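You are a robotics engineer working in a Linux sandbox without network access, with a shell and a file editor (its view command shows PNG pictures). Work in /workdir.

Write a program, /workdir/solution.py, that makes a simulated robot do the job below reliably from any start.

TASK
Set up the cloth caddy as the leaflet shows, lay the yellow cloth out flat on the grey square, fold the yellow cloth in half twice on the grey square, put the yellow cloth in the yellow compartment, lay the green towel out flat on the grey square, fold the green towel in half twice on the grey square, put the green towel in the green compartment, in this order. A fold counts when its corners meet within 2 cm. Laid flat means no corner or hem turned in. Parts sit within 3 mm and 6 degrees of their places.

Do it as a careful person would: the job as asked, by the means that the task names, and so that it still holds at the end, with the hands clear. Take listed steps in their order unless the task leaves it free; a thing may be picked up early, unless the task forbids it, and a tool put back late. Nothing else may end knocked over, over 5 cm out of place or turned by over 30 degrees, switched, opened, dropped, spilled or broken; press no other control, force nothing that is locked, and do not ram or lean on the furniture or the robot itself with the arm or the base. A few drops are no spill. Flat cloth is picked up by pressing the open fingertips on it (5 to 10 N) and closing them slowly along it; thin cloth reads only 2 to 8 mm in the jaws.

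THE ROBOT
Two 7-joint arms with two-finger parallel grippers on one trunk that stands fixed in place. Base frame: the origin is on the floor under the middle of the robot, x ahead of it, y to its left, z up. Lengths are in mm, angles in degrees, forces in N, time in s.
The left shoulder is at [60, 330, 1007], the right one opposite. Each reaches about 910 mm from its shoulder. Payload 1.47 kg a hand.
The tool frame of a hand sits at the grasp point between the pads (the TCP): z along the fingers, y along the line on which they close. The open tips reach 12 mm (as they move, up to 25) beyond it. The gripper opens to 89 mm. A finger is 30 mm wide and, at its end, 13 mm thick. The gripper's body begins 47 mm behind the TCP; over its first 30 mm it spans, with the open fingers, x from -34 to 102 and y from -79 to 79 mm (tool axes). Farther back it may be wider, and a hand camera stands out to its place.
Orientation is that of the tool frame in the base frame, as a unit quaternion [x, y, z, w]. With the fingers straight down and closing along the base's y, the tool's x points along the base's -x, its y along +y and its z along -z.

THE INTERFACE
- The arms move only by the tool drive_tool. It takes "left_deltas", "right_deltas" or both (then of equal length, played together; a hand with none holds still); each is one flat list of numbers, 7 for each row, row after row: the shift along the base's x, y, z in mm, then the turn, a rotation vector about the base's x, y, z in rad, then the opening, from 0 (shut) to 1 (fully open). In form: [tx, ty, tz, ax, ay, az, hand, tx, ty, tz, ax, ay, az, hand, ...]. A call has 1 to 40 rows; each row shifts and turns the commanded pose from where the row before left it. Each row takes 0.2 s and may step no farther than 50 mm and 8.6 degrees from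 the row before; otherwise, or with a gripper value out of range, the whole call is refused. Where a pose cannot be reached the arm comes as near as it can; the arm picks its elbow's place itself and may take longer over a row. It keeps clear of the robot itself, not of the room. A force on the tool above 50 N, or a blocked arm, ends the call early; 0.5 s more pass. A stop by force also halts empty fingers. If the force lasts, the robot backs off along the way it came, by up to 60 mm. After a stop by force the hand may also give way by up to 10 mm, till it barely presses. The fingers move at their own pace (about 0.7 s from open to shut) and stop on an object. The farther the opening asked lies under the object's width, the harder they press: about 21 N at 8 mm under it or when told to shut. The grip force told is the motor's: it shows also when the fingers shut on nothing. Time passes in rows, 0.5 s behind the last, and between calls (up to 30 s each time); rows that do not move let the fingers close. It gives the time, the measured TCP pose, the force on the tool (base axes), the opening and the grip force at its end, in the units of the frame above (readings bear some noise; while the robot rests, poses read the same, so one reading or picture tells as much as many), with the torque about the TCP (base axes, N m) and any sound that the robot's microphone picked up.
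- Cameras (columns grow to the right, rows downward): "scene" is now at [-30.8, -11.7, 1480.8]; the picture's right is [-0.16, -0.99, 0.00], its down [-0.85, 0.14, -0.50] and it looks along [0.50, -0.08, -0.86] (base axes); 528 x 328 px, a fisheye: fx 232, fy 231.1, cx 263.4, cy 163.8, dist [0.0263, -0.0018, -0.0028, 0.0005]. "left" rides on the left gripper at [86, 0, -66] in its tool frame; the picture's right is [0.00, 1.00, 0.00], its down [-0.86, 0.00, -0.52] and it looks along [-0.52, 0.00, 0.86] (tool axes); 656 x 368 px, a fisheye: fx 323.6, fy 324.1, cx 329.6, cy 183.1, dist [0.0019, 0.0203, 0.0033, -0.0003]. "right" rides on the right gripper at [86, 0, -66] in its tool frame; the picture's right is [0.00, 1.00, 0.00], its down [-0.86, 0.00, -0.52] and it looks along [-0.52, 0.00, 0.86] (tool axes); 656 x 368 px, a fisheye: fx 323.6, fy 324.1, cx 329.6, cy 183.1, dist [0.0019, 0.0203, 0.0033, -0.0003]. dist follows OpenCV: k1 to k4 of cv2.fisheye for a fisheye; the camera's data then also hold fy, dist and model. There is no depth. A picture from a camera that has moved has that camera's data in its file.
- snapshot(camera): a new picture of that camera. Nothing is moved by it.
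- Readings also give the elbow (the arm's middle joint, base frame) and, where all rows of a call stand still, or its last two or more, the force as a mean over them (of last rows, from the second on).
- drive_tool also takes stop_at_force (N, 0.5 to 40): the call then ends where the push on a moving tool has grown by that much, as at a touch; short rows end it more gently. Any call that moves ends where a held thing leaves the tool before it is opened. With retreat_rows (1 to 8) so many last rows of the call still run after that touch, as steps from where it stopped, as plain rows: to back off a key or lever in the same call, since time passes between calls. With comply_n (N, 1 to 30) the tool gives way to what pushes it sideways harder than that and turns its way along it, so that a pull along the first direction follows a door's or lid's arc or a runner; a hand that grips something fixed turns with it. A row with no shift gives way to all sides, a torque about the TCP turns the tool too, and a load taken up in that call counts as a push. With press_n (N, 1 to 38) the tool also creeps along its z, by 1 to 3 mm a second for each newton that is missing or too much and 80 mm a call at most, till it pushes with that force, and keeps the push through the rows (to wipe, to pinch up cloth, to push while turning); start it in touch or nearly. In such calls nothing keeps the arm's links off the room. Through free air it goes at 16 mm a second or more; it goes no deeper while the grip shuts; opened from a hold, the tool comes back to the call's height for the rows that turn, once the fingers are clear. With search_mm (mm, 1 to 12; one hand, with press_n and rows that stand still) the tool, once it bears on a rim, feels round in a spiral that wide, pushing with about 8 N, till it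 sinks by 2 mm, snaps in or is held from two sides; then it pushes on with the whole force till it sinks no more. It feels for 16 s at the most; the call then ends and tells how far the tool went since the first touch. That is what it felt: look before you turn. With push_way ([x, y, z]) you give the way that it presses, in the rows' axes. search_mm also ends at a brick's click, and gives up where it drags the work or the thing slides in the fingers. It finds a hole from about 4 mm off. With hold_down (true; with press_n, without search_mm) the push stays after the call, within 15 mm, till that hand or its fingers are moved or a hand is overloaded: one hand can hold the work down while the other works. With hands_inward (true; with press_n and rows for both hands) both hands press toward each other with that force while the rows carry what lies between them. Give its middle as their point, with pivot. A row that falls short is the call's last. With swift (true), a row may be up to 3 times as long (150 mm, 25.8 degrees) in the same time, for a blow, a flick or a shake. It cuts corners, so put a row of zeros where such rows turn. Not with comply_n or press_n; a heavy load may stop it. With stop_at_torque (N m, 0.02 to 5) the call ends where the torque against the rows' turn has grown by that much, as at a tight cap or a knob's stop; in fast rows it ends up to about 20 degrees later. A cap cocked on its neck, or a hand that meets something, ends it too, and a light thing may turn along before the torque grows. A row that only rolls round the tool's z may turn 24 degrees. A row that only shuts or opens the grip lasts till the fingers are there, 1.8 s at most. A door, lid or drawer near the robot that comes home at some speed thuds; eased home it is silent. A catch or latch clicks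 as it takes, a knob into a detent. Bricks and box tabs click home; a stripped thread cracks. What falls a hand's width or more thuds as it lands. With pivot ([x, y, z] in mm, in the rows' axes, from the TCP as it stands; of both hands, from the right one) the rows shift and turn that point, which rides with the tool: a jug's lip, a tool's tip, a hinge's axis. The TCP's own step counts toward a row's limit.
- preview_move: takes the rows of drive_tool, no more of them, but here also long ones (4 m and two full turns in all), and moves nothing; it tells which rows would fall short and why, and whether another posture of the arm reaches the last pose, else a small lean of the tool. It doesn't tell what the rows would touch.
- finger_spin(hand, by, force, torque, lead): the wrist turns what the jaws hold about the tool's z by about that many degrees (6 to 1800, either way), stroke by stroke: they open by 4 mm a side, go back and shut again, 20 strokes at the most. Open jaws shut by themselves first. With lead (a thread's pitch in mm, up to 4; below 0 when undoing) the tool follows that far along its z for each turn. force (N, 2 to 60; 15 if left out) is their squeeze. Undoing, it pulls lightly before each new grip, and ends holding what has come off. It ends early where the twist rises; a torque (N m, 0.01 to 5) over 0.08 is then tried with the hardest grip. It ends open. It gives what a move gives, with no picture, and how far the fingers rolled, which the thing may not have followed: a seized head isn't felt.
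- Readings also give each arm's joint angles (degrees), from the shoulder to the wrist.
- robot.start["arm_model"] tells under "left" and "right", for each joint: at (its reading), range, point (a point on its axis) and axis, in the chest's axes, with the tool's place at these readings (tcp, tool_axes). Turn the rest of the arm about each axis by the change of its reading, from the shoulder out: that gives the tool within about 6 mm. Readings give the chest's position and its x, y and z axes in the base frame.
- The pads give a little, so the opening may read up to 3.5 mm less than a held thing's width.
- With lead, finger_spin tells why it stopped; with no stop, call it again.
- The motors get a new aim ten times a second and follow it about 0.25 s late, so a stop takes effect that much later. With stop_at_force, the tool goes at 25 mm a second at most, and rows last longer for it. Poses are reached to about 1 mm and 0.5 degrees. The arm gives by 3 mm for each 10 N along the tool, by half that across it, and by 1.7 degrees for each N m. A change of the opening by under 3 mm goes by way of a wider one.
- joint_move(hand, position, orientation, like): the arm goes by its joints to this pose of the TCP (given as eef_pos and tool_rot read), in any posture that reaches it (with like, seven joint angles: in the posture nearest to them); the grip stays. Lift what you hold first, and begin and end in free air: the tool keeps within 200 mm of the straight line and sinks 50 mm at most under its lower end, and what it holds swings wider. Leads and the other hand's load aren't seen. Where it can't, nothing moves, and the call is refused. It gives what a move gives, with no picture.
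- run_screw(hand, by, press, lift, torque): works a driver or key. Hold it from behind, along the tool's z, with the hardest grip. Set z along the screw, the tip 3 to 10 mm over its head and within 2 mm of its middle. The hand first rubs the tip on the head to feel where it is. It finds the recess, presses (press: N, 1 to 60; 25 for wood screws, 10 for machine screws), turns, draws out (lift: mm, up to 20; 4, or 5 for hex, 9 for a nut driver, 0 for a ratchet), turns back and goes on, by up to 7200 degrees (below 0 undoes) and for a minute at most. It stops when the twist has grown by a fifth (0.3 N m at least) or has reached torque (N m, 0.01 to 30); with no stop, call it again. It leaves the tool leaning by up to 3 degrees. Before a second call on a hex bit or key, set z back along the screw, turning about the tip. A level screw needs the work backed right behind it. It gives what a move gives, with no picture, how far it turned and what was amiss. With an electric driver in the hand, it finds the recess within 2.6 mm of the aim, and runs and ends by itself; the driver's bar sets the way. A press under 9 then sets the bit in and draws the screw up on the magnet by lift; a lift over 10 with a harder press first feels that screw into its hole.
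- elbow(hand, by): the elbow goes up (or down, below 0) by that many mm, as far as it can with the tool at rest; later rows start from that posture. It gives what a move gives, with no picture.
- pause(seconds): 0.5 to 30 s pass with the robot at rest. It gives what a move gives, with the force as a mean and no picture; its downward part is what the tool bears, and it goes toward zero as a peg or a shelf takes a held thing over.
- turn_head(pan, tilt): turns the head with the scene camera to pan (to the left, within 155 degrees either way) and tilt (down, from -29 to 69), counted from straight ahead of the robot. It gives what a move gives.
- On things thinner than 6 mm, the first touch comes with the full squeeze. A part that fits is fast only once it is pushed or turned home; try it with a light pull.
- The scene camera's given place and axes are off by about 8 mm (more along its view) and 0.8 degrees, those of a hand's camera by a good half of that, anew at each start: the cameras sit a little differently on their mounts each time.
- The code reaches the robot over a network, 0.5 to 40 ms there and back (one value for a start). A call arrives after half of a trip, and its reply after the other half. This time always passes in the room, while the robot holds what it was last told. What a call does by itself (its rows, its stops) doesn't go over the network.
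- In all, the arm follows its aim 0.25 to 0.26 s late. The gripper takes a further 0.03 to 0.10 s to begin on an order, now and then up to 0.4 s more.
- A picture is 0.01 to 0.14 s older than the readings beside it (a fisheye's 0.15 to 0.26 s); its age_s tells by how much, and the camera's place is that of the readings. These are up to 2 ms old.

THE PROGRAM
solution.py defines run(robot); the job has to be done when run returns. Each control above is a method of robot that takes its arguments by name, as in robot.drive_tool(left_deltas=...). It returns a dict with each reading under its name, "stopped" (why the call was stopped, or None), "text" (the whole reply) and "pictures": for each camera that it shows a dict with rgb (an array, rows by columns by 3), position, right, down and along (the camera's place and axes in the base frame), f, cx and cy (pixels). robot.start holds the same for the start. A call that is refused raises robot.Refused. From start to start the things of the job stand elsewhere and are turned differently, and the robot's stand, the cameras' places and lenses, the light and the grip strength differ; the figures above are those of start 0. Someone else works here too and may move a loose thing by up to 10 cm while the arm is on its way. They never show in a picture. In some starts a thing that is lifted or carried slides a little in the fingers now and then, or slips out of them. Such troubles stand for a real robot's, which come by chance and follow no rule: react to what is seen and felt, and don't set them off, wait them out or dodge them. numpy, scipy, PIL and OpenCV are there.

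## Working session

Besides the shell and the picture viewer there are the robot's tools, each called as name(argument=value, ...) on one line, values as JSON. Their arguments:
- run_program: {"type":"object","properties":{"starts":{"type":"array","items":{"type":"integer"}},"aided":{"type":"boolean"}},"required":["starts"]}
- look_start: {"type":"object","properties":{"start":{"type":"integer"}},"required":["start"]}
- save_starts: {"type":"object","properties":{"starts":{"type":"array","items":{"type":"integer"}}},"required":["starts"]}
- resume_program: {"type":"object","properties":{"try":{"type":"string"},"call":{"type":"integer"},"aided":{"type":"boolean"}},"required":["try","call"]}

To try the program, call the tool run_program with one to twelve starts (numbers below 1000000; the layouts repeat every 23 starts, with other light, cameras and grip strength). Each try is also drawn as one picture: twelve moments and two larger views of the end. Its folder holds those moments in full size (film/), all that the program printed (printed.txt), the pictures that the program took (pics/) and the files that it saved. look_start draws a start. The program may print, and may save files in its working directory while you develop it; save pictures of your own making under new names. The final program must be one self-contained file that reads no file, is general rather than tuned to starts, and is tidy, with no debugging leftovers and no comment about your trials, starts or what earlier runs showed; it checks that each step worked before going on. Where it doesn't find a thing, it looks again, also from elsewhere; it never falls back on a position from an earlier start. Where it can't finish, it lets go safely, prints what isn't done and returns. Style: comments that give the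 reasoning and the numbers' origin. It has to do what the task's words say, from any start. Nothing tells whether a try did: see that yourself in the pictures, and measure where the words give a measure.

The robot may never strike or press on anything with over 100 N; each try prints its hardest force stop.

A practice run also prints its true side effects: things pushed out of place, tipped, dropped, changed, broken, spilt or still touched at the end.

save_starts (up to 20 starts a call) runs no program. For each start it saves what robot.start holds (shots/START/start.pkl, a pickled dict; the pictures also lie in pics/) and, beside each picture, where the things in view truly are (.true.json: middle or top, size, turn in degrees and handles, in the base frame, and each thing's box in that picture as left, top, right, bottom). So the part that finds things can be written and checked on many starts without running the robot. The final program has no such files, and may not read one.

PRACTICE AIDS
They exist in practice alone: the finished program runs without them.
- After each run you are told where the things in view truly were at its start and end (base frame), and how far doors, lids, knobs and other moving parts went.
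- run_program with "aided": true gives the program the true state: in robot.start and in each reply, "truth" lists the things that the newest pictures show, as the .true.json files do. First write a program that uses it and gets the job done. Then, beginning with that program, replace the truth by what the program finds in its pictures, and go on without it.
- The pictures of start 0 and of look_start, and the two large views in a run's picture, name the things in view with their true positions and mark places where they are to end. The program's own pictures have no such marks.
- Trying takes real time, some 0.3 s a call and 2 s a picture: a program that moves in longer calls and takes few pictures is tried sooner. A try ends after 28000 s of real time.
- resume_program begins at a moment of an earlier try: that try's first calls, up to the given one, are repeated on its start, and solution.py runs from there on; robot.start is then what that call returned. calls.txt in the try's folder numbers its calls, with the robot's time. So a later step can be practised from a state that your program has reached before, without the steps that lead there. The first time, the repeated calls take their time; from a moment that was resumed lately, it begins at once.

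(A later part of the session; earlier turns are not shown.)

```bash
cd /workdir; ls runs | tail -20; for k in 23 24 25 31 40 43; do echo "=== $k"; sed -n '/DIVIDER done/,$p' runs/019_start$k/log.txt | cut -c1-200 | head -80; done
```

```text
017_start38
017_start40
017_start43
018_start0
019_start23
019_start24
019_start25
019_start31
019_start40
019_start43
999_start0
999_start10
999_start11
999_start2
999_start3
999_start4
999_start5
999_start6
999_start7
999_start8
=== 23
DIVIDER done 117.3
peg yellow 0.49 [591.2, -595.6, 42.0] [-0.0, -0.0, -1.0] [0.49, 1.34, 1.89, 1.4, 1.89]
peg yellow 0.28 [591.2, -595.9, 42.0] [-0.0, -0.0, -1.0] [0.28, 1.52, 1.52, 1.5, 1.52]
  grip 21.9 [0.1, -0.2, 0.5] [-1.3, -2.1, -0.7]
expect [5.0, 0.0, 16.4] 0
  in hand 0.7 [-3.7, 0.1, 32.6] -10.43
TRIAL tilt (0, 0)
    plumb [-1.0, 0.0, -2.8] [0.3, -0.9, 0.9] d): the force on the tool changed by as much as was asked; the
    touch [-2.4, -0.6, 0.8] [0.1, 0.1, -0.5] ): the force on the tool changed by as much as was asked; the 
    slide [0.4, -0.0, -1.5] [-5.0, 1.5, 2.3] 
    right [1.5, -0.2, -6.0] [-3.4, -0.9, 1.4] 
    down [1.8, -0.4, -9.9] [-4.0, 1.2, 2.2] 
caddy [622.847, -304.097, 0.651, 1.003] 0.12 130
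  in hand 0.66 [3.0, -0.3, 19.8] -2.21
TRIAL search (2, 0)
    plumb [3.4, -0.8, -0.9] [-0.4, -0.5, 0.4] ): the force on the tool changed by as much as was asked; the 
   STOP 96 stopped in row 4 (right hand): it sank and bears again, or is held from two sides; the commanded pose is now the measured one
    search [1.2, 1.4, -14.8] [-0.6, -0.5, 1.1] ): it sank and bears again, or is held from two sides; the com
caddy [623.767, -303.908, 0.798, 1.003] 0.1 132
  in hand 0.6 [1.6, 0.1, 19.7] -2.97
TRIAL tilt (0, 2)
    plumb [1.3, 1.2, -2.0] [-0.2, 0.0, 1.0] ): the force on the tool changed by as much as was asked; the 
    touch [-2.8, 1.7, -0.7] [0.0, -0.2, 0.1] ): the force on the tool changed by as much as was asked; the 
    slide [-1.1, 1.7, -3.6] [-4.2, 0.4, 2.3] 
    right [0.8, 1.5, -6.8] [-2.7, -1.0, 2.5] 
    down [0.9, 1.5, -12.4] [-4.3, 0.5, 2.1] 
caddy [624.512, -303.892, 0.921, 1.003] 0.11 131
  in hand 0.55 [1.5, -0.1, 19.8] -3.39
TRIAL tilt (-1.5, -1.5)
    plumb [-2.9, 0.5, -1.3] [0.0, 0.3, 0.1] ): the force on the tool changed by as much as was asked; the 
    touch [-4.1, -2.4, 0.9] [0.4, -0.8, 0.4] ): the force on the tool changed by as much as was asked; the 
    slide [-1.0, -2.6, 1.2] [-2.6, 1.1, 4.0] 
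    right [0.4, -2.2, 0.1] [-0.2, -1.4, 2.5] 
    down [0.1, -2.0, 0.1] [1.0, 0.2, 0.6] ): the force on the tool changed by as much as was asked; the 
caddy [624.606, -303.896, 0.932, 1.004] 0.12 130
  in hand 0.53 [1.9, -0.3, 21.1] -3.95
TRIAL search (-2.5, 0)
    plumb [-1.6, 1.9, -0.7] [0.2, 0.5, 0.1] ): the force on the tool changed by as much as was asked; the 
   STOP 146 stopped in row 4 (right hand): it sank and bears again, or is held from two sides; the commanded pose is now the measured one
    search [-1.2, 2.2, -12.8] [0.7, -0.5, -0.4] ): it sank and bears again, or is held from two sides; the com
caddy [624.516, -303.944, 0.9, 1.002] 0.14 131
  in hand 0.63 [1.2, -0.1, 21.4] -2.96
TRIAL tilt (0, -2.5)
    plumb [1.1, -1.9, 0.9] [0.3, 0.3, 0.9] ): the force on the tool changed by as much as was asked; the 
    touch [-3.1, -1.4, 0.8] [0.0, 0.9, -0.3] ): the force on the tool changed by as much as was asked; the 
    slide [2.4, -2.7, 1.2] [0.3, -0.3, -0.1] 
    right [2.9, -2.1, 0.0] [-0.9, -0.1, 4.6] 
    down [2.7, -2.2, 0.0] [0.8, 0.1, 0.0] ): the force on the tool changed by as much as was asked; the 
caddy [624.322, -303.992, 0.871, 1.004] 0.13 130
  in hand 0.62 [0.8, -0.1, 22.0] -2.64
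TRIAL tilt (2, 2)
    plumb [0.6, 2.5, -0.5] [-0.1, 0.4, 0.8] ): the force on the tool changed by as much as was asked; the 
    touch [-1.0, 2.9, 2.4] [-0.1, 0.1, 0.3] ): the force on the tool changed by as much as was asked; the 
    slide [2.2, 2.6, 2.5] [-5.0, -0.5, 2.4] 
    right [4.1, 2.6, 1.6] [0.5, -0.1, 2.7] 
    down [4.0, 2.6, 1.7] [-0.3, 0.2, 0.5] ): the force on the tool changed by as much as was asked; the 
caddy [624.484, -304.11, 0.908, 1.004] 0.14 131
  in hand 0.7 [1.9, -0.0, 22.4] -5.48
TRIAL search (-2, 2.5)
    plumb [-0.4, 3.4, -5.4] [0.2, -0.1, 0.4] d): the force on the tool changed by as much as was asked; the
caddy [624.542, -303.945, 0.889, 1.003] 0.1 131
=== 24
DIVIDER done 112.8
peg yellow 0.35 [624.5, -657.4, 42.0] [-0.0, -0.0, -1.0] [0.35, 1.61, 1.65, 1.6, 1.66]
peg yellow 0.31 [624.5, -657.6, 42.0] [-0.0, -0.0, -1.0] [0.31, 1.51, 1.53, 1.54, 1.51]
  grip 21.4 [1.0, 0.8, -0.2] [-0.2, 0.5, -0.9]
expect [5.0, 0.0, 16.4] 0
  in hand 0.0 [86.2, 7.1, -55.2] 1.97
TRIAL tilt (0, 0)
    plumb [0.2, 0.0, -3.0] [-0.5, -0.3, -0.1] ): the force on the tool changed by as much as was asked; the 
caddy [619.422, -401.439, 0.115, 1.006] 0.12 127
  in hand 1.0 [0.5, 1.4, 26.4] -8.33
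TRIAL search (2, 0)
    plumb [2.7, -0.0, -0.8] [0.6, -0.1, 1.1] ): the force on the tool changed by as much as was asked; the 
   STOP 87 stopped in row 4 (right hand): it sank and bears again, or is held from two sides; the commanded pose is now the measured one
    search [-0.6, 0.9, -14.8] [0.8, -0.1, 0.5] ): it sank and bears again, or is held from two sides; the com
caddy [619.021, -401.457, 0.019, 1.006] 0.1 129
  in hand 0.93 [0.4, 1.3, 26.5] -8.47
TRIAL tilt (0, 2)
    plumb [0.6, 2.1, -2.2] [0.0, 0.5, 0.4] ): the force on the tool changed by as much as was asked; the 
    touch [-2.3, 2.1, 0.9] [0.4, 0.6, -0.3] ): the force on the tool changed by as much as was asked; the 
    slide [0.3, 1.1, -0.3] [-2.3, -1.5, 0.6] 
    right [1.0, 0.8, -4.0] [-4.4, -1.6, 2.9] 
    down [0.8, 1.0, -8.3] [-3.6, -1.8, 4.0] 
caddy [620.191, -400.18, 0.112, 1.006] 0.09 128
  in hand 0.0 [94.1, -14.6, -56.4] 39.55
TRIAL tilt (-1.5, -1.5)
    plumb [-0.8, -0.9, 0.0] [-0.2, 0.3, 0.5] ): the force on the tool changed by as much as was asked; the 
    touch [-4.6, -1.5, 1.1] [-0.1, 0.3, -0.4] ): the force on the tool changed by as much as was asked; the 
    slide [-0.8, -0.9, 0.3] [-2.2, 0.7, 3.0] 
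    right [0.6, -0.8, -0.4] [-1.6, 3.5, 3.6] 
    down [0.6, -0.6, -0.4] [-0.6, 0.9, 0.2] ): the force on the tool changed by as much as was asked; the 
caddy [620.41, -400.117, 0.124, 1.006] 0.13 128
  in hand 0.61 [0.1, 1.3, 22.8] -1.31
TRIAL search (-2.5, 0)
    plumb [-2.2, 0.0, 4.0] [0.0, -0.3, 0.2] ): the force on the tool changed by as much as was asked; the 
   STOP 134 stopped in row 4 (right hand): it sank and bears again, or is held from two sides; the commanded pose is now the measured one
    search [-1.3, 4.5, -9.9] [1.0, -0.3, -0.6] ): it sank and bears again, or is held from two sides; the com
caddy [619.692, -399.342, -0.134, 1.006] 0.1 129
  in hand 0.85 [-1.5, 1.5, 29.3] -7.6
TRIAL tilt (0, -2.5)
    plumb [0.2, -2.7, 3.7] [0.3, -0.7, 0.3] ): the force on the tool changed by as much as was asked; the 
    touch [-3.0, -2.9, 1.3] [-1.0, -0.1, 0.8] ): the force on the tool changed by as much as was asked; the 
    slide [1.2, -2.9, 1.5] [-2.3, 0.2, 2.8] 
    right [2.3, -2.3, 0.1] [-0.9, 0.6, 2.7] 
    down [2.2, -2.3, 0.1] [0.8, 0.6, 1.9] ): the force on the tool changed by as much as was asked; the 
caddy [619.502, -399.316, -0.178, 1.006] 0.1 127
  in hand 0.86 [-1.0, 1.4, 28.2] -7.21
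TRIAL tilt (2, 2)
    plumb [2.4, 2.9, 3.4] [-0.4, -0.7, -0.6] ): the force on the tool changed by as much as was asked; the 
    touch [-0.3, 2.2, -0.4] [0.0, -1.4, 0.4] ): the force on the tool changed by as much as was asked; the 
    slide [2.5, 2.2, -0.9] [-4.9, 2.0, 2.3] 
    right [3.5, 1.7, -4.7] [-4.3, 0.4, 3.0] 
    down [3.4, 2.1, -7.1] [-2.1, -0.5, 0.8] ): the force on the tool changed by as much as was asked; the 
caddy [622.1, -400.194, 0.479, 1.006] 0.11 128
  in hand 0.0 [93.6, -14.9, -56.6] 39.35
TRIAL search (-2, 2.5)
    plumb [-2.0, 2.3, 3.7] [-0.5, 0.6, -0.1] ): the force on the tool changed by as much as was asked; the 
   STOP 185 stopped in row 4 (right hand): it sank and bears again, or is held from two sides; the commanded pose is now the measured one
    search [-1.5, 2.5, -10.1] [-0.5, -0.3, 0.8] ): it sank and bears again, or is held from two sides; the com
caddy [621.045, -400.187, 0.233, 1.005] 0.08 128
=== 25
DIVIDER done 112.8
peg yellow 0.3 [418.0, -566.5, 42.0] [-0.0, -0.0, -1.0] [0.3, 0.64, 3.01, 0.61, 3.0]
peg yellow 0.26 [417.1, -566.7, 42.0] [-0.0, -0.0, -1.0] [0.26, 1.51, 1.52, 1.53, 1.53]
  grip 21.8 [0.1, 0.1, -0.4] [-0.2, -0.2, 0.3]
expect [5.0, -0.0, 16.4] 0
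  in hand 0.66 [-1.8, 1.3, 32.3] -11.49
TRIAL tilt (0, 0)
    plumb [0.3, -0.4, -1.6] [-0.5, 1.0, -0.3] ): the force on the tool changed by as much as was asked; the 
    touch [-3.0, 0.5, 1.2] [-0.2, -1.4, -0.8] ): the force on the tool changed by as much as was asked; the 
    slide [-1.3, -0.3, -2.7] [-3.7, -0.1, 3.5] 
    right [0.1, -0.1, -6.9] [-4.4, -1.1, 2.2] 
    down [0.1, -0.2, -11.5] [-3.3, -0.5, 2.2] 
caddy [621.392, -349.608, 0.054, 1.002] 0.1 130
  in hand 0.64 [4.4, 0.5, 19.0] -2.69
TRIAL search (2, 0)
    plumb [2.6, -0.1, -0.0] [0.7, -0.1, 0.6] ): the force on the tool changed by as much as was asked; the 
   STOP 96 stopped in row 4 (right hand): it sank and bears again, or is held from two sides; the commanded pose is now the measured one
    search [-0.5, 0.2, -13.9] [0.5, 0.1, -0.2] ): it sank and bears again, or is held from two sides; the com
caddy [621.272, -349.293, 0.002, 1.001] 0.13 129
  in hand 0.65 [2.5, 0.9, 20.2] -0.35
TRIAL tilt (0, 2)
    plumb [0.0, 0.6, -1.6] [0.2, 0.4, -0.1] ): the force on the tool changed by as much as was asked; the 
    touch [-2.5, 1.8, 1.5] [0.1, 0.1, -1.0] ): the force on the tool changed by as much as was asked; the 
    slide [-0.3, 1.0, 1.0] [-4.5, -1.2, 1.5] 
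    right [0.8, 0.6, 0.3] [-2.7, -2.8, 0.2] 
    down [1.0, 0.5, 0.4] [-0.3, -2.6, 0.2] ): the force on the tool changed by as much as was asked; the 
caddy [621.104, -349.118, -0.028, 1.001] 0.11 129
  in hand 0.61 [1.5, 0.8, 20.7] 0.97
TRIAL tilt (-1.5, -1.5)
    plumb [-1.7, -2.1, 1.7] [-0.1, -0.8, 0.0] ): the force on the tool changed by as much as was asked; the 
    touch [-4.3, -0.4, -0.0] [0.3, 0.0, 0.3] ): the force on the tool changed by as much as was asked; the 
    slide [-0.6, -0.4, -1.2] [-1.8, 0.8, 2.9] 
    right [0.3, 0.1, -5.5] [-0.1, 3.7, 1.3] 
    down [0.2, 0.1, -10.0] [-1.2, 4.0, 2.0] 
caddy [620.044, -351.474, 0.074, 1.001] 0.1 129
  in hand 0.66 [1.4, 0.8, 21.5] 0.11
TRIAL search (-2.5, 0)
    plumb [-3.2, 0.2, 1.7] [-0.2, -0.4, -0.2] ): the force on the tool changed by as much as was asked; the 
   STOP 143 stopped in row 4 (right hand): it sank and bears again, or is held from two sides; the commanded pose is now the measured one
    search [-0.9, 0.7, -12.4] [0.3, -0.7, 0.7] ): it sank and bears again, or is held from two sides; the com
caddy [619.642, -351.769, -0.042, 1.002] 0.13 130
  in hand 0.6 [1.4, 0.7, 21.8] 1.22
TRIAL tilt (0, -2.5)
    plumb [0.4, -0.7, 0.7] [-0.1, 0.5, 0.1] ): the force on the tool changed by as much as was asked; the 
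    touch [-1.9, -3.1, 2.0] [-0.1, 0.7, 0.9] ): the force on the tool changed by as much as was asked; the 
    slide [3.0, -4.2, 2.3] [-0.3, -2.1, 1.7] 
    right [3.5, -2.9, 1.0] [-0.1, 2.8, 1.8] 
    down [3.3, -2.9, 1.0] [-0.3, -0.1, 0.9] ): the force on the tool changed by as much as was asked; the 
caddy [619.515, -351.898, 0.117, 1.001] 0.08 129
  in hand 0.73 [1.6, 1.0, 24.3] -2.75
TRIAL tilt (2, 2)
    plumb [2.1, 1.8, 6.9] [-0.9, 0.6, 0.4] ): the force on the tool changed by as much as was asked; the 
    touch [-1.6, 1.5, -1.0] [0.3, 0.0, 0.4] ): the force on the tool changed by as much as was asked; the 
    slide [0.1, 2.1, -1.5] [-5.3, 2.6, 1.8] 
    right [1.7, 1.5, -4.2] [-4.3, 0.4, 2.0] 
    down [1.4, 1.7, -8.5] [-6.2, 2.0, 3.8] 
caddy [620.847, -352.744, 0.43, 1.001] 0.1 128
  in hand 0.0 [98.6, 4.3, -58.0] 41.8
TRIAL search (-2, 2.5)
    plumb [-1.8, 3.5, 9.2] [-0.5, -0.6, -0.2] ): the force on the tool changed by as much as was asked; the 
   STOP 192 stopped in row 4 (right hand): it sank and bears again, or is held from two sides; the commanded pose is now the measured one
    search [-0.4, 5.3, -4.0] [0.0, -0.3, -0.1] ): it sank and bears again, or is held from two sides; the com
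caddy [620.694, -352.458, 0.441, 1.001] 0.11 129
=== 31
DIVIDER done 117.8
peg yellow 0.26 [492.6, -607.2, 42.0] [-0.0, -0.0, -1.0] [0.26, 0.94, 2.37, 0.92, 2.42]
peg yellow 0.21 [491.9, -607.8, 42.0] [-0.0, -0.0, -1.0] [0.21, 1.49, 1.52, 1.49, 1.51]
  grip 21.6 [0.2, -0.2, 0.0] [-1.5, -0.1, -0.3]
expect [5.0, -0.0, 16.4] 0
  in hand 0.87 [0.7, 1.1, 31.5] -13.74
TRIAL tilt (0, 0)
    plumb [0.2, -0.5, -2.2] [0.3, 1.3, 0.7] ): the force on the tool changed by as much as was asked; the 
    touch [-2.2, 0.0, 0.0] [0.9, 1.0, 0.0] ): the force on the tool changed by as much as was asked; the 
    slide [-0.5, 0.0, -2.1] [-5.2, 0.6, 2.8] 
    right [1.0, -0.1, -5.9] [-3.2, 0.2, 1.5] 
    down [1.1, -0.1, -10.2] [-2.5, -1.3, 1.9] 
caddy [621.916, -351.258, 0.297, 1.004] 0.11 128
  in hand 0.82 [4.2, 0.7, 19.4] -3.15
TRIAL tilt (2, 0)
    plumb [0.6, -1.1, 2.6] [0.0, 0.1, 1.0] ): the force on the tool changed by as much as was asked; the 
    touch [-0.5, -0.3, 0.2] [-0.6, 0.0, 0.2] ): the force on the tool changed by as much as was asked; the 
    slide [2.6, 0.0, 1.0] [-4.4, 0.2, 2.5] 
    right [4.6, -0.3, -0.1] [-0.2, -0.9, 3.2] 
    down [4.2, 0.0, -0.0] [0.3, 0.5, 1.4] ): the force on the tool changed by as much as was asked; the 
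caddy [622.247, -351.441, 0.438, 1.004] 0.1 126
  in hand 0.43 [3.4, 1.0, 22.2] -2.43
TRIAL search (0, 2)
    plumb [-0.3, 0.8, -6.1] [-0.1, 0.0, 0.1] 
caddy [622.005, -351.105, 0.36, 1.004] 0.12 129
  in hand 0.92 [2.6, 0.6, 23.8] -2.74
TRIAL tilt (-1.5, -1.5)
    plumb [-1.2, 0.5, 1.4] [0.3, -0.1, 0.0] ): the force on the tool changed by as much as was asked; the 
    touch [-5.0, -2.6, 2.0] [0.0, -0.3, -0.6] ): the force on the tool changed by as much as was asked; the 
    slide [-1.1, -1.9, 1.9] [-2.0, 0.5, 2.1] 
    right [-0.2, -1.1, 0.5] [0.2, 2.4, 2.1] 
    down [-0.3, -1.1, 0.6] [0.9, 2.4, 1.2] ): the force on the tool changed by as much as was asked; the 
caddy [622.024, -351.508, 0.392, 1.004] 0.1 128
  in hand 0.46 [3.5, 0.9, 21.8] -2.87
TRIAL tilt (-2.5, 0)
    plumb [-1.1, 0.6, 2.8] [-0.2, 0.9, 0.2] ): the force on the tool changed by as much as was asked; the 
    touch [-4.6, 0.3, 1.4] [0.2, 1.0, 0.6] ): the force on the tool changed by as much as was asked; the 
    slide [-1.5, 0.3, 0.4] [-1.4, 0.9, 2.3] 
    right [-0.8, 0.9, -0.6] [2.0, 3.0, 2.0] 
    down [-1.0, 0.8, -0.5] [0.8, 2.5, 0.1] ): the force on the tool changed by as much as was asked; the 
caddy [621.817, -351.538, 0.371, 1.003] 0.13 128
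  in hand 0.49 [2.8, 0.9, 23.7] -3.16
TRIAL search (0, -2.5)
    plumb [1.1, -1.9, 3.8] [0.2, 0.2, -0.2] ): the force on the tool changed by as much as was asked; the 
   STOP 161 stopped in row 4 (right hand): it sank and bears again, or is held from two sides; the commanded pose is now the measured one
    search [-0.0, 2.7, -10.2] [0.4, -0.2, -0.3] ): it sank and bears again, or is held from two sides; the com
caddy [622.027, -351.627, 0.326, 1.004] 0.1 126
  in hand 0.6 [-1.0, 0.8, 35.4] -19.81
TRIAL tilt (2, 2)
    plumb [2.4, 2.8, 6.4] [0.4, -0.8, -0.1] ): the force on the tool changed by as much as was asked; the 
    touch [0.4, 2.0, 1.2] [-1.1, -0.3, 0.9] ): the force on the tool changed by as much as was asked; the 
    slide [4.3, 1.7, 1.4] [-2.6, 0.4, 3.6] 
    right [5.8, 1.8, 0.4] [-0.6, -0.6, 3.0] 
    down [5.5, 1.9, 0.4] [0.7, 0.3, 1.5] ): the force on the tool changed by as much as was asked; the 
caddy [622.214, -351.858, 0.425, 1.004] 0.11 126
  in hand 0.0 [93.4, -9.0, -55.5] 33.96
TRIAL tilt (-2, 2.5)
    plumb [-1.7, 0.4, 6.6] [-0.9, 0.3, 0.2] ): the force on the tool changed by as much as was asked; the 
    touch [-4.9, 3.2, 0.3] [0.3, -0.4, -0.2] ): the force on the tool changed by as much as was asked; the 
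    slide [-1.5, 4.1, -0.4] [-3.7, 2.1, 3.3] 
    right [0.2, 4.3, -1.4] [-1.3, 1.8, 2.7] 
    down [0.1, 4.1, -1.2] [-1.5, 1.7, 0.8] ): the force on the tool changed by as much as was asked; the 
caddy [622.114, -351.388, 0.434, 1.004] 0.12 128
=== 40
DIVIDER done 121.7
peg yellow 0.33 [652.7, -471.0, 42.0] [-0.0, -0.0, -1.0] [0.33, 1.56, 1.63, 1.59, 1.63]
peg yellow 0.26 [652.9, -471.6, 42.0] [-0.0, -0.0, -1.0] [0.26, 1.5, 1.51, 1.5, 1.53]
  grip 21.7 [-0.4, 1.4, 0.2] [0.8, -0.5, 0.1]
expect [5.0, 0.0, 16.4] 0
  in hand 0.59 [1.4, 1.3, 19.5] -0.39
TRIAL search (0, 0)
    plumb [2.7, -0.1, 0.1] [-0.2, 0.2, 0.5] ): the force on the tool changed by as much as was asked; the 
   STOP 81 stopped in row 4 (right hand): it sank and bears again, or is held from two sides; the commanded pose is now the measured one
    search [-0.1, 0.7, -14.1] [0.6, -0.2, 0.0] ): it sank and bears again, or is held from two sides; the com
caddy [620.432, -253.853, 0.069, 1.004] 0.1 126
  in hand 0.56 [2.4, 1.2, 18.7] -1.86
TRIAL tilt (2, 0)
    plumb [2.4, -0.4, 0.2] [-0.8, 0.1, 0.7] ): the force on the tool changed by as much as was asked; the 
    touch [0.1, 1.2, -0.0] [-0.8, 0.3, 0.8] ): the force on the tool changed by as much as was asked; the 
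    slide [2.0, 1.4, 0.9] [-5.1, 1.0, 3.3] 
    right [5.6, 1.2, -0.2] [-1.0, 0.2, 3.9] 
    down [5.3, 1.0, -0.2] [-0.6, 0.3, 1.6] ): the force on the tool changed by as much as was asked; the 
caddy [621.036, -253.667, 0.213, 1.004] 0.1 126
  in hand 0.54 [2.3, 1.2, 19.2] -0.99
TRIAL tilt (0, 2)
    plumb [0.1, 5.1, 1.2] [-0.1, 0.3, 0.1] ): the force on the tool changed by as much as was asked; the 
    touch [-2.8, 1.9, -2.6] [-0.7, 0.1, 2.1] 
    slide [0.3, 1.8, -3.8] [-5.0, -1.1, 2.5] 
    right [1.6, 1.7, -7.3] [-3.3, -0.7, 2.5] 
    down [1.8, 1.6, -10.8] [-2.9, -0.4, 1.0] ): the force on the tool changed by as much as was asked; the 
caddy [623.038, -252.984, 0.615, 1.005] 0.09 126
  in hand 0.62 [0.7, 1.2, 20.1] 0.45
TRIAL search (-1.5, -1.5)
    plumb [-1.2, -2.4, 0.3] [-0.3, 0.0, 0.1] ): the force on the tool changed by as much as was asked; the 
   STOP 128 stopped in row 4 (right hand): it sank and bears again, or is held from two sides; the commanded pose is now the measured one
    search [-0.6, 1.8, -13.9] [0.1, 1.2, 0.4] ): it sank and bears again, or is held from two sides; the com
caddy [622.96, -253.046, 0.641, 1.005] 0.08 126
  in hand 0.52 [2.3, 1.0, 19.2] -2.0
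TRIAL tilt (-2.5, 0)
    plumb [-3.1, -0.0, -0.1] [0.7, -0.6, -0.3] ): the force on the tool changed by as much as was asked; the 
    touch [-4.2, 0.3, 0.2] [0.5, 0.1, -0.1] ): the force on the tool changed by as much as was asked; the 
    slide [-1.4, -0.2, -0.0] [-2.5, 1.7, 1.1] 
    right [0.1, 0.6, -1.1] [-0.6, 1.8, 4.3] 
    down [0.1, 0.5, -1.0] [-1.4, 2.5, 1.7] ): the force on the tool changed by as much as was asked; the 
caddy [623.019, -253.176, 0.622, 1.005] 0.11 126
  in hand 0.57 [1.8, 1.3, 19.4] -1.37
TRIAL tilt (0, -2.5)
    plumb [-0.7, -2.2, 0.0] [-0.8, -0.1, 0.3] ): the force on the tool changed by as much as was asked; the 
    touch [-2.5, -2.9, 1.2] [0.0, -0.4, 0.5] ): the force on the tool changed by as much as was asked; the 
    slide [1.7, -3.2, 1.5] [-1.6, 0.3, 2.8] 
    right [2.5, -3.0, 0.1] [-0.1, 0.3, 2.7] 
    down [2.2, -3.0, 0.1] [-0.3, 0.8, 1.0] ): the force on the tool changed by as much as was asked; the 
caddy [622.989, -252.993, 0.636, 1.005] 0.07 127
  in hand 0.54 [1.6, 1.1, 19.7] -1.19
TRIAL search (2, 2)
    plumb [1.7, 2.2, -0.2] [-0.9, 0.2, 0.1] ): the force on the tool changed by as much as was asked; the 
   STOP 176 stopped in row 4 (right hand): it sank and bears again, or is held from two sides; the commanded pose is now the measured one
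    search [-0.9, 1.6, -13.8] [-0.3, 0.8, -0.5] ): it sank and bears again, or is held from two sides; the com
caddy [622.668, -253.349, 0.597, 1.004] 0.1 126
  in hand 0.54 [1.6, 1.3, 19.4] -1.61
TRIAL tilt (-2, 2.5)
    plumb [-2.0, -0.6, 0.1] [0.5, 0.7, -0.2] ): the force on the tool changed by as much as was asked; the 
    touch [-2.7, 2.3, -1.3] [0.6, -0.3, -0.7] ): the force on the tool changed by as much as was asked; the 
    slide [-1.5, 2.4, -4.2] [-4.9, -0.5, 3.2] 
    right [0.2, 2.4, -7.1] [-2.7, -2.2, 1.9] 
    down [0.5, 2.4, -11.3] [-2.9, -2.0, 2.7] 
caddy [623.322, -252.841, 0.647, 1.005] 0.09 126
=== 43
DIVIDER done 119.3
peg yellow 0.3 [742.9, -509.3, 42.0] [-0.0, -0.0, -1.0] [0.3, 0.97, 2.45, 0.93, 2.39]
peg yellow 0.25 [743.2, -509.4, 42.0] [-0.0, -0.0, -1.0] [0.25, 1.51, 1.52, 1.51, 1.51]
  grip 21.8 [-0.5, 0.4, -0.6] [-0.0, 0.4, -0.2]
expect [5.3, -0.0, 16.6] -2
  in hand 0.39 [4.8, -0.0, 19.4] -4.85
TRIAL tilt (0, 0)
    plumb [0.0, -1.4, -1.6] [-0.4, -1.4, -0.2] ): the force on the tool changed by as much as was asked; the 
    touch [-2.4, 0.4, 1.5] [-0.1, -0.2, 0.9] ): the force on the tool changed by as much as was asked; the 
    slide [0.8, 0.2, 0.8] [-3.0, -2.1, 1.8] 
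    right [1.4, -0.2, 0.4] [-3.4, -2.0, 4.0] 
    down [1.4, -0.1, 0.6] [-0.9, 0.1, 0.7] ): the force on the tool changed by as much as was asked; the 
caddy [618.771, -250.215, 0.012, 1.003] 0.1 122
  in hand 0.35 [4.7, 0.0, 18.4] -3.79
TRIAL tilt (2, 0)
    plumb [2.4, -1.2, -1.3] [-0.1, 0.1, 0.2] ): the force on the tool changed by as much as was asked; the 
    touch [0.2, 0.5, 2.8] [-0.6, -0.7, -0.7] ): the force on the tool changed by as much as was asked; the 
    slide [2.7, 0.8, 1.8] [-6.2, -2.9, 4.7] 
    right [5.6, 0.7, 0.9] [-0.6, -1.2, 2.4] 
    down [5.4, 0.7, 0.9] [0.9, -1.0, 0.2] ): the force on the tool changed by as much as was asked; the 
caddy [618.758, -249.727, -0.029, 1.004] 0.06 124
  in hand 0.39 [2.7, -0.0, 21.0] -2.51
TRIAL search (0, 2)
    plumb [-1.0, 2.3, 2.8] [0.0, -0.2, 0.7] ): the force on the tool changed by as much as was asked; the 
   STOP 118 stopped in row 4 (right hand): it sank and bears again, or is held from two sides; the commanded pose is now the measured one
    search [1.3, -0.1, -11.9] [-0.3, 0.9, 1.2] ): it sank and bears again, or is held from two sides; the com
caddy [619.03, -249.732, 0.04, 1.002] 0.1 122
  in hand 0.43 [3.5, 0.0, 20.4] -4.89
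TRIAL tilt (-1.5, -1.5)
    plumb [0.4, -0.5, -0.2] [1.5, 1.3, -1.2] ): the force on the tool changed by as much as was asked; the 
    touch [-5.9, -0.7, 2.9] [-0.5, -0.4, -0.9] ): the force on the tool changed by as much as was asked; the 
    slide [-0.5, -0.7, 0.4] [0.1, 1.3, 1.6] 
    right [0.5, -0.7, -8.6] [2.4, 1.6, 1.0] 
    down [0.3, -0.4, -11.8] [1.9, 2.9, 2.7] 
caddy [617.552, -251.524, -0.145, 1.003] 0.11 124
  in hand 0.36 [3.3, -0.2, 20.4] -4.42
TRIAL tilt (-2.5, 0)
    plumb [-2.1, -0.8, 1.8] [0.3, -0.1, -0.7] ): the force on the tool changed by as much as was asked; the 
    touch [-5.2, -0.3, 0.4] [0.6, -0.2, -0.1] ): the force on the tool changed by as much as was asked; the 
    slide [-0.8, -0.7, -1.4] [-0.8, 1.0, 2.3] 
    right [0.1, -0.5, -7.9] [2.9, 1.8, 2.0] 
    down [0.4, -0.4, -11.7] [3.8, -0.2, 0.4] ): the force on the tool changed by as much as was asked; the 
caddy [615.209, -252.379, -0.549, 1.003] 0.11 124
  in hand 0.39 [3.4, -0.1, 20.4] -4.12
TRIAL search (0, -2.5)
    plumb [-0.5, -2.1, 2.0] [-0.6, 0.7, 0.0] ): the force on the tool changed by as much as was asked; the 
   STOP 167 stopped in row 4 (right hand): it sank and bears again, or is held from two sides; the commanded pose is now the measured one
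    search [0.8, -0.4, -11.8] [0.5, 1.1, 0.5] ): it sank and bears again, or is held from two sides; the com
caddy [614.908, -252.307, -0.527, 1.004] 0.09 120
  in hand 0.35 [3.2, -0.5, 20.7] -3.55
TRIAL tilt (2, 2)
    plumb [2.0, 1.9, 1.6] [-0.2, -0.1, -0.2] ): the force on the tool changed by as much as was asked; the 
    touch [-0.6, 1.4, -0.3] [-0.2, 0.1, -0.8] ): the force on the tool changed by as much as was asked; the 
    slide [1.6, 0.2, -1.3] [-6.0, -1.7, 2.4] 
    right [2.4, 0.3, -3.5] [-4.9, -1.6, 2.7] 
    down [2.4, 0.5, -6.4] [-3.4, -0.4, 0.6] ): the force on the tool changed by as much as was asked; the 
caddy [616.822, -250.973, -0.279, 1.003] 0.08 126
  in hand 1.09 [2.2, -0.7, 24.8] -8.6
TRIAL tilt (-2, 2.5)
    plumb [-2.4, 1.4, 5.7] [0.1, -0.1, -0.1] ): the force on the tool changed by as much as was asked; the 
    touch [-3.1, 1.9, -0.6] [0.0, -0.1, 0.9] ): the force on the tool changed by as much as was asked; the 
    slide [0.4, 1.8, -3.5] [-3.7, 0.4, 4.3] 
    right [1.4, 1.9, -13.8] [-1.3, -0.2, 4.4] 
    down [1.3, 2.0, -13.8] [-0.9, 0.8, -0.5] ): the force on the tool changed by as much as was asked; the 
caddy [616.526, -251.049, -0.331, 1.003] 0.08 124
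```

```bash
cd /workdir/src; wc -l *.py; cat m_ins.py; cat ../dev/mk.sh
```

```text
   14 m_caddy.py
   42 m_ins.py
   24 m_servo.py
  283 p1_motion.py
  185 p2_vision.py
  383 p3_caddy.py
  931 total

def run(robot):
    arms = Arms(robot)
    square = survey(arms); log('square', square, 't', arms.last['time'])
    caddy = find_caddy(arms)
    caddy = set_divider(arms, caddy); log('DIVIDER done', arms.last['time'])
    colour = 'yellow'
    top, axis = find_peg(arms, colour, caddy)
    yaw = 180 + azimuth(R, top); lean = lean_to_reach(R, top, yaw + 180); a = attitude(yaw, lean, yaw + 180)
    p = top - 21 * UP + 5 * at(heading(yaw), 0)
    grip_peg(arms, p, a)
    t = rotation(a).inv().apply(top - PEG_LONG * UP - tips_at(p, a)[0])
    log('expect', rotation(a).inv().apply(top - 13 * UP - tips_at(p, a)[0]), -lean)
    offs = [(0, 0), (2, 0), (0, 2), (-1.5, -1.5), (-2.5, 0), (0, -2.5), (2, 2), (-2, 2.5)]
    for n, off in enumerate(offs):
        method = ('tilt', 'search', 'tilt')[(n + int(top[0])) % 3]
        peg_in_hand(arms, colour)
        socket = caddy.socket(colour) + off
        a = attitude(easy_yaw(R, socket, caddy.turn + 270), lean, caddy.turn + 90)
        along = heading(caddy.turn); across = at(heading(caddy.turn + 90), 0); slid = 0
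        def stem_at(z, x=0, tip=0):
            p = at(socket + x * along, z)
            return swung((p + slid * UP - rotation(a).apply(t), a), p, across, tip)
        def stem(): return arms.place(R) + arms.turned(R).apply(t + slid * rotation(a).inv().apply(-UP))
        def state(tag): log('   ', tag, stem() - at(socket - off, SOCKET_TOP), arms.last['right_ft_force'], (arms.last['stopped'] or '')[28:90])
        log('TRIAL', method, off)
        arms.move(R, *stem_at(SOCKET_TOP + 60)); arms.settle(R, *stem_at(SOCKET_TOP + 12))
        ok = arms.move(R, *stem_at(SOCKET_TOP - 8), step=2, stop_at_force=3); state('plumb')
        if ok or stem()[2] < SOCKET_TOP - 3: pass
        elif method == 'search': arms.press(R, 6, search_mm=4); state('search')
        else:
            slid = stem()[2] - SOCKET_TOP
            arms.path([{R: stem_at(SOCKET_TOP + 5)}, {R: stem_at(SOCKET_TOP + 5, -2.5, 20)}], wait=1)
            arms.move(R, *stem_at(SOCKET_TOP - 4, -2.5, 20), step=1.5, stop_at_force=2.5); state('touch')
            arms.path([{R: (arms.p[R] + 5 * at(along, 0),)}], step=0.7, wait=1, press_n=2.5, push_way=[0, 0, -1]); state('slide')
            arms.path([{R: swung((arms.p[R], arms.a[R]), stem(), across, -20)}], turn=2, wait=6, press_n=3, push_way=[0, 0, -1]); state('right')
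            arms.move(R, arms.p[R] - 5 * UP, step=1.5, stop_at_force=4); state('down')
        arms.view(R)
        arms.rise([R], 20, step=6); arms.rise([R], 70)
        if not arms.holds(R): break
        caddy = find_caddy(arms, caddy)
        arms.look(R, caddy.point(0, -200), 250)
#!/bin/bash
cat "$@" > /workdir/solution.py
```

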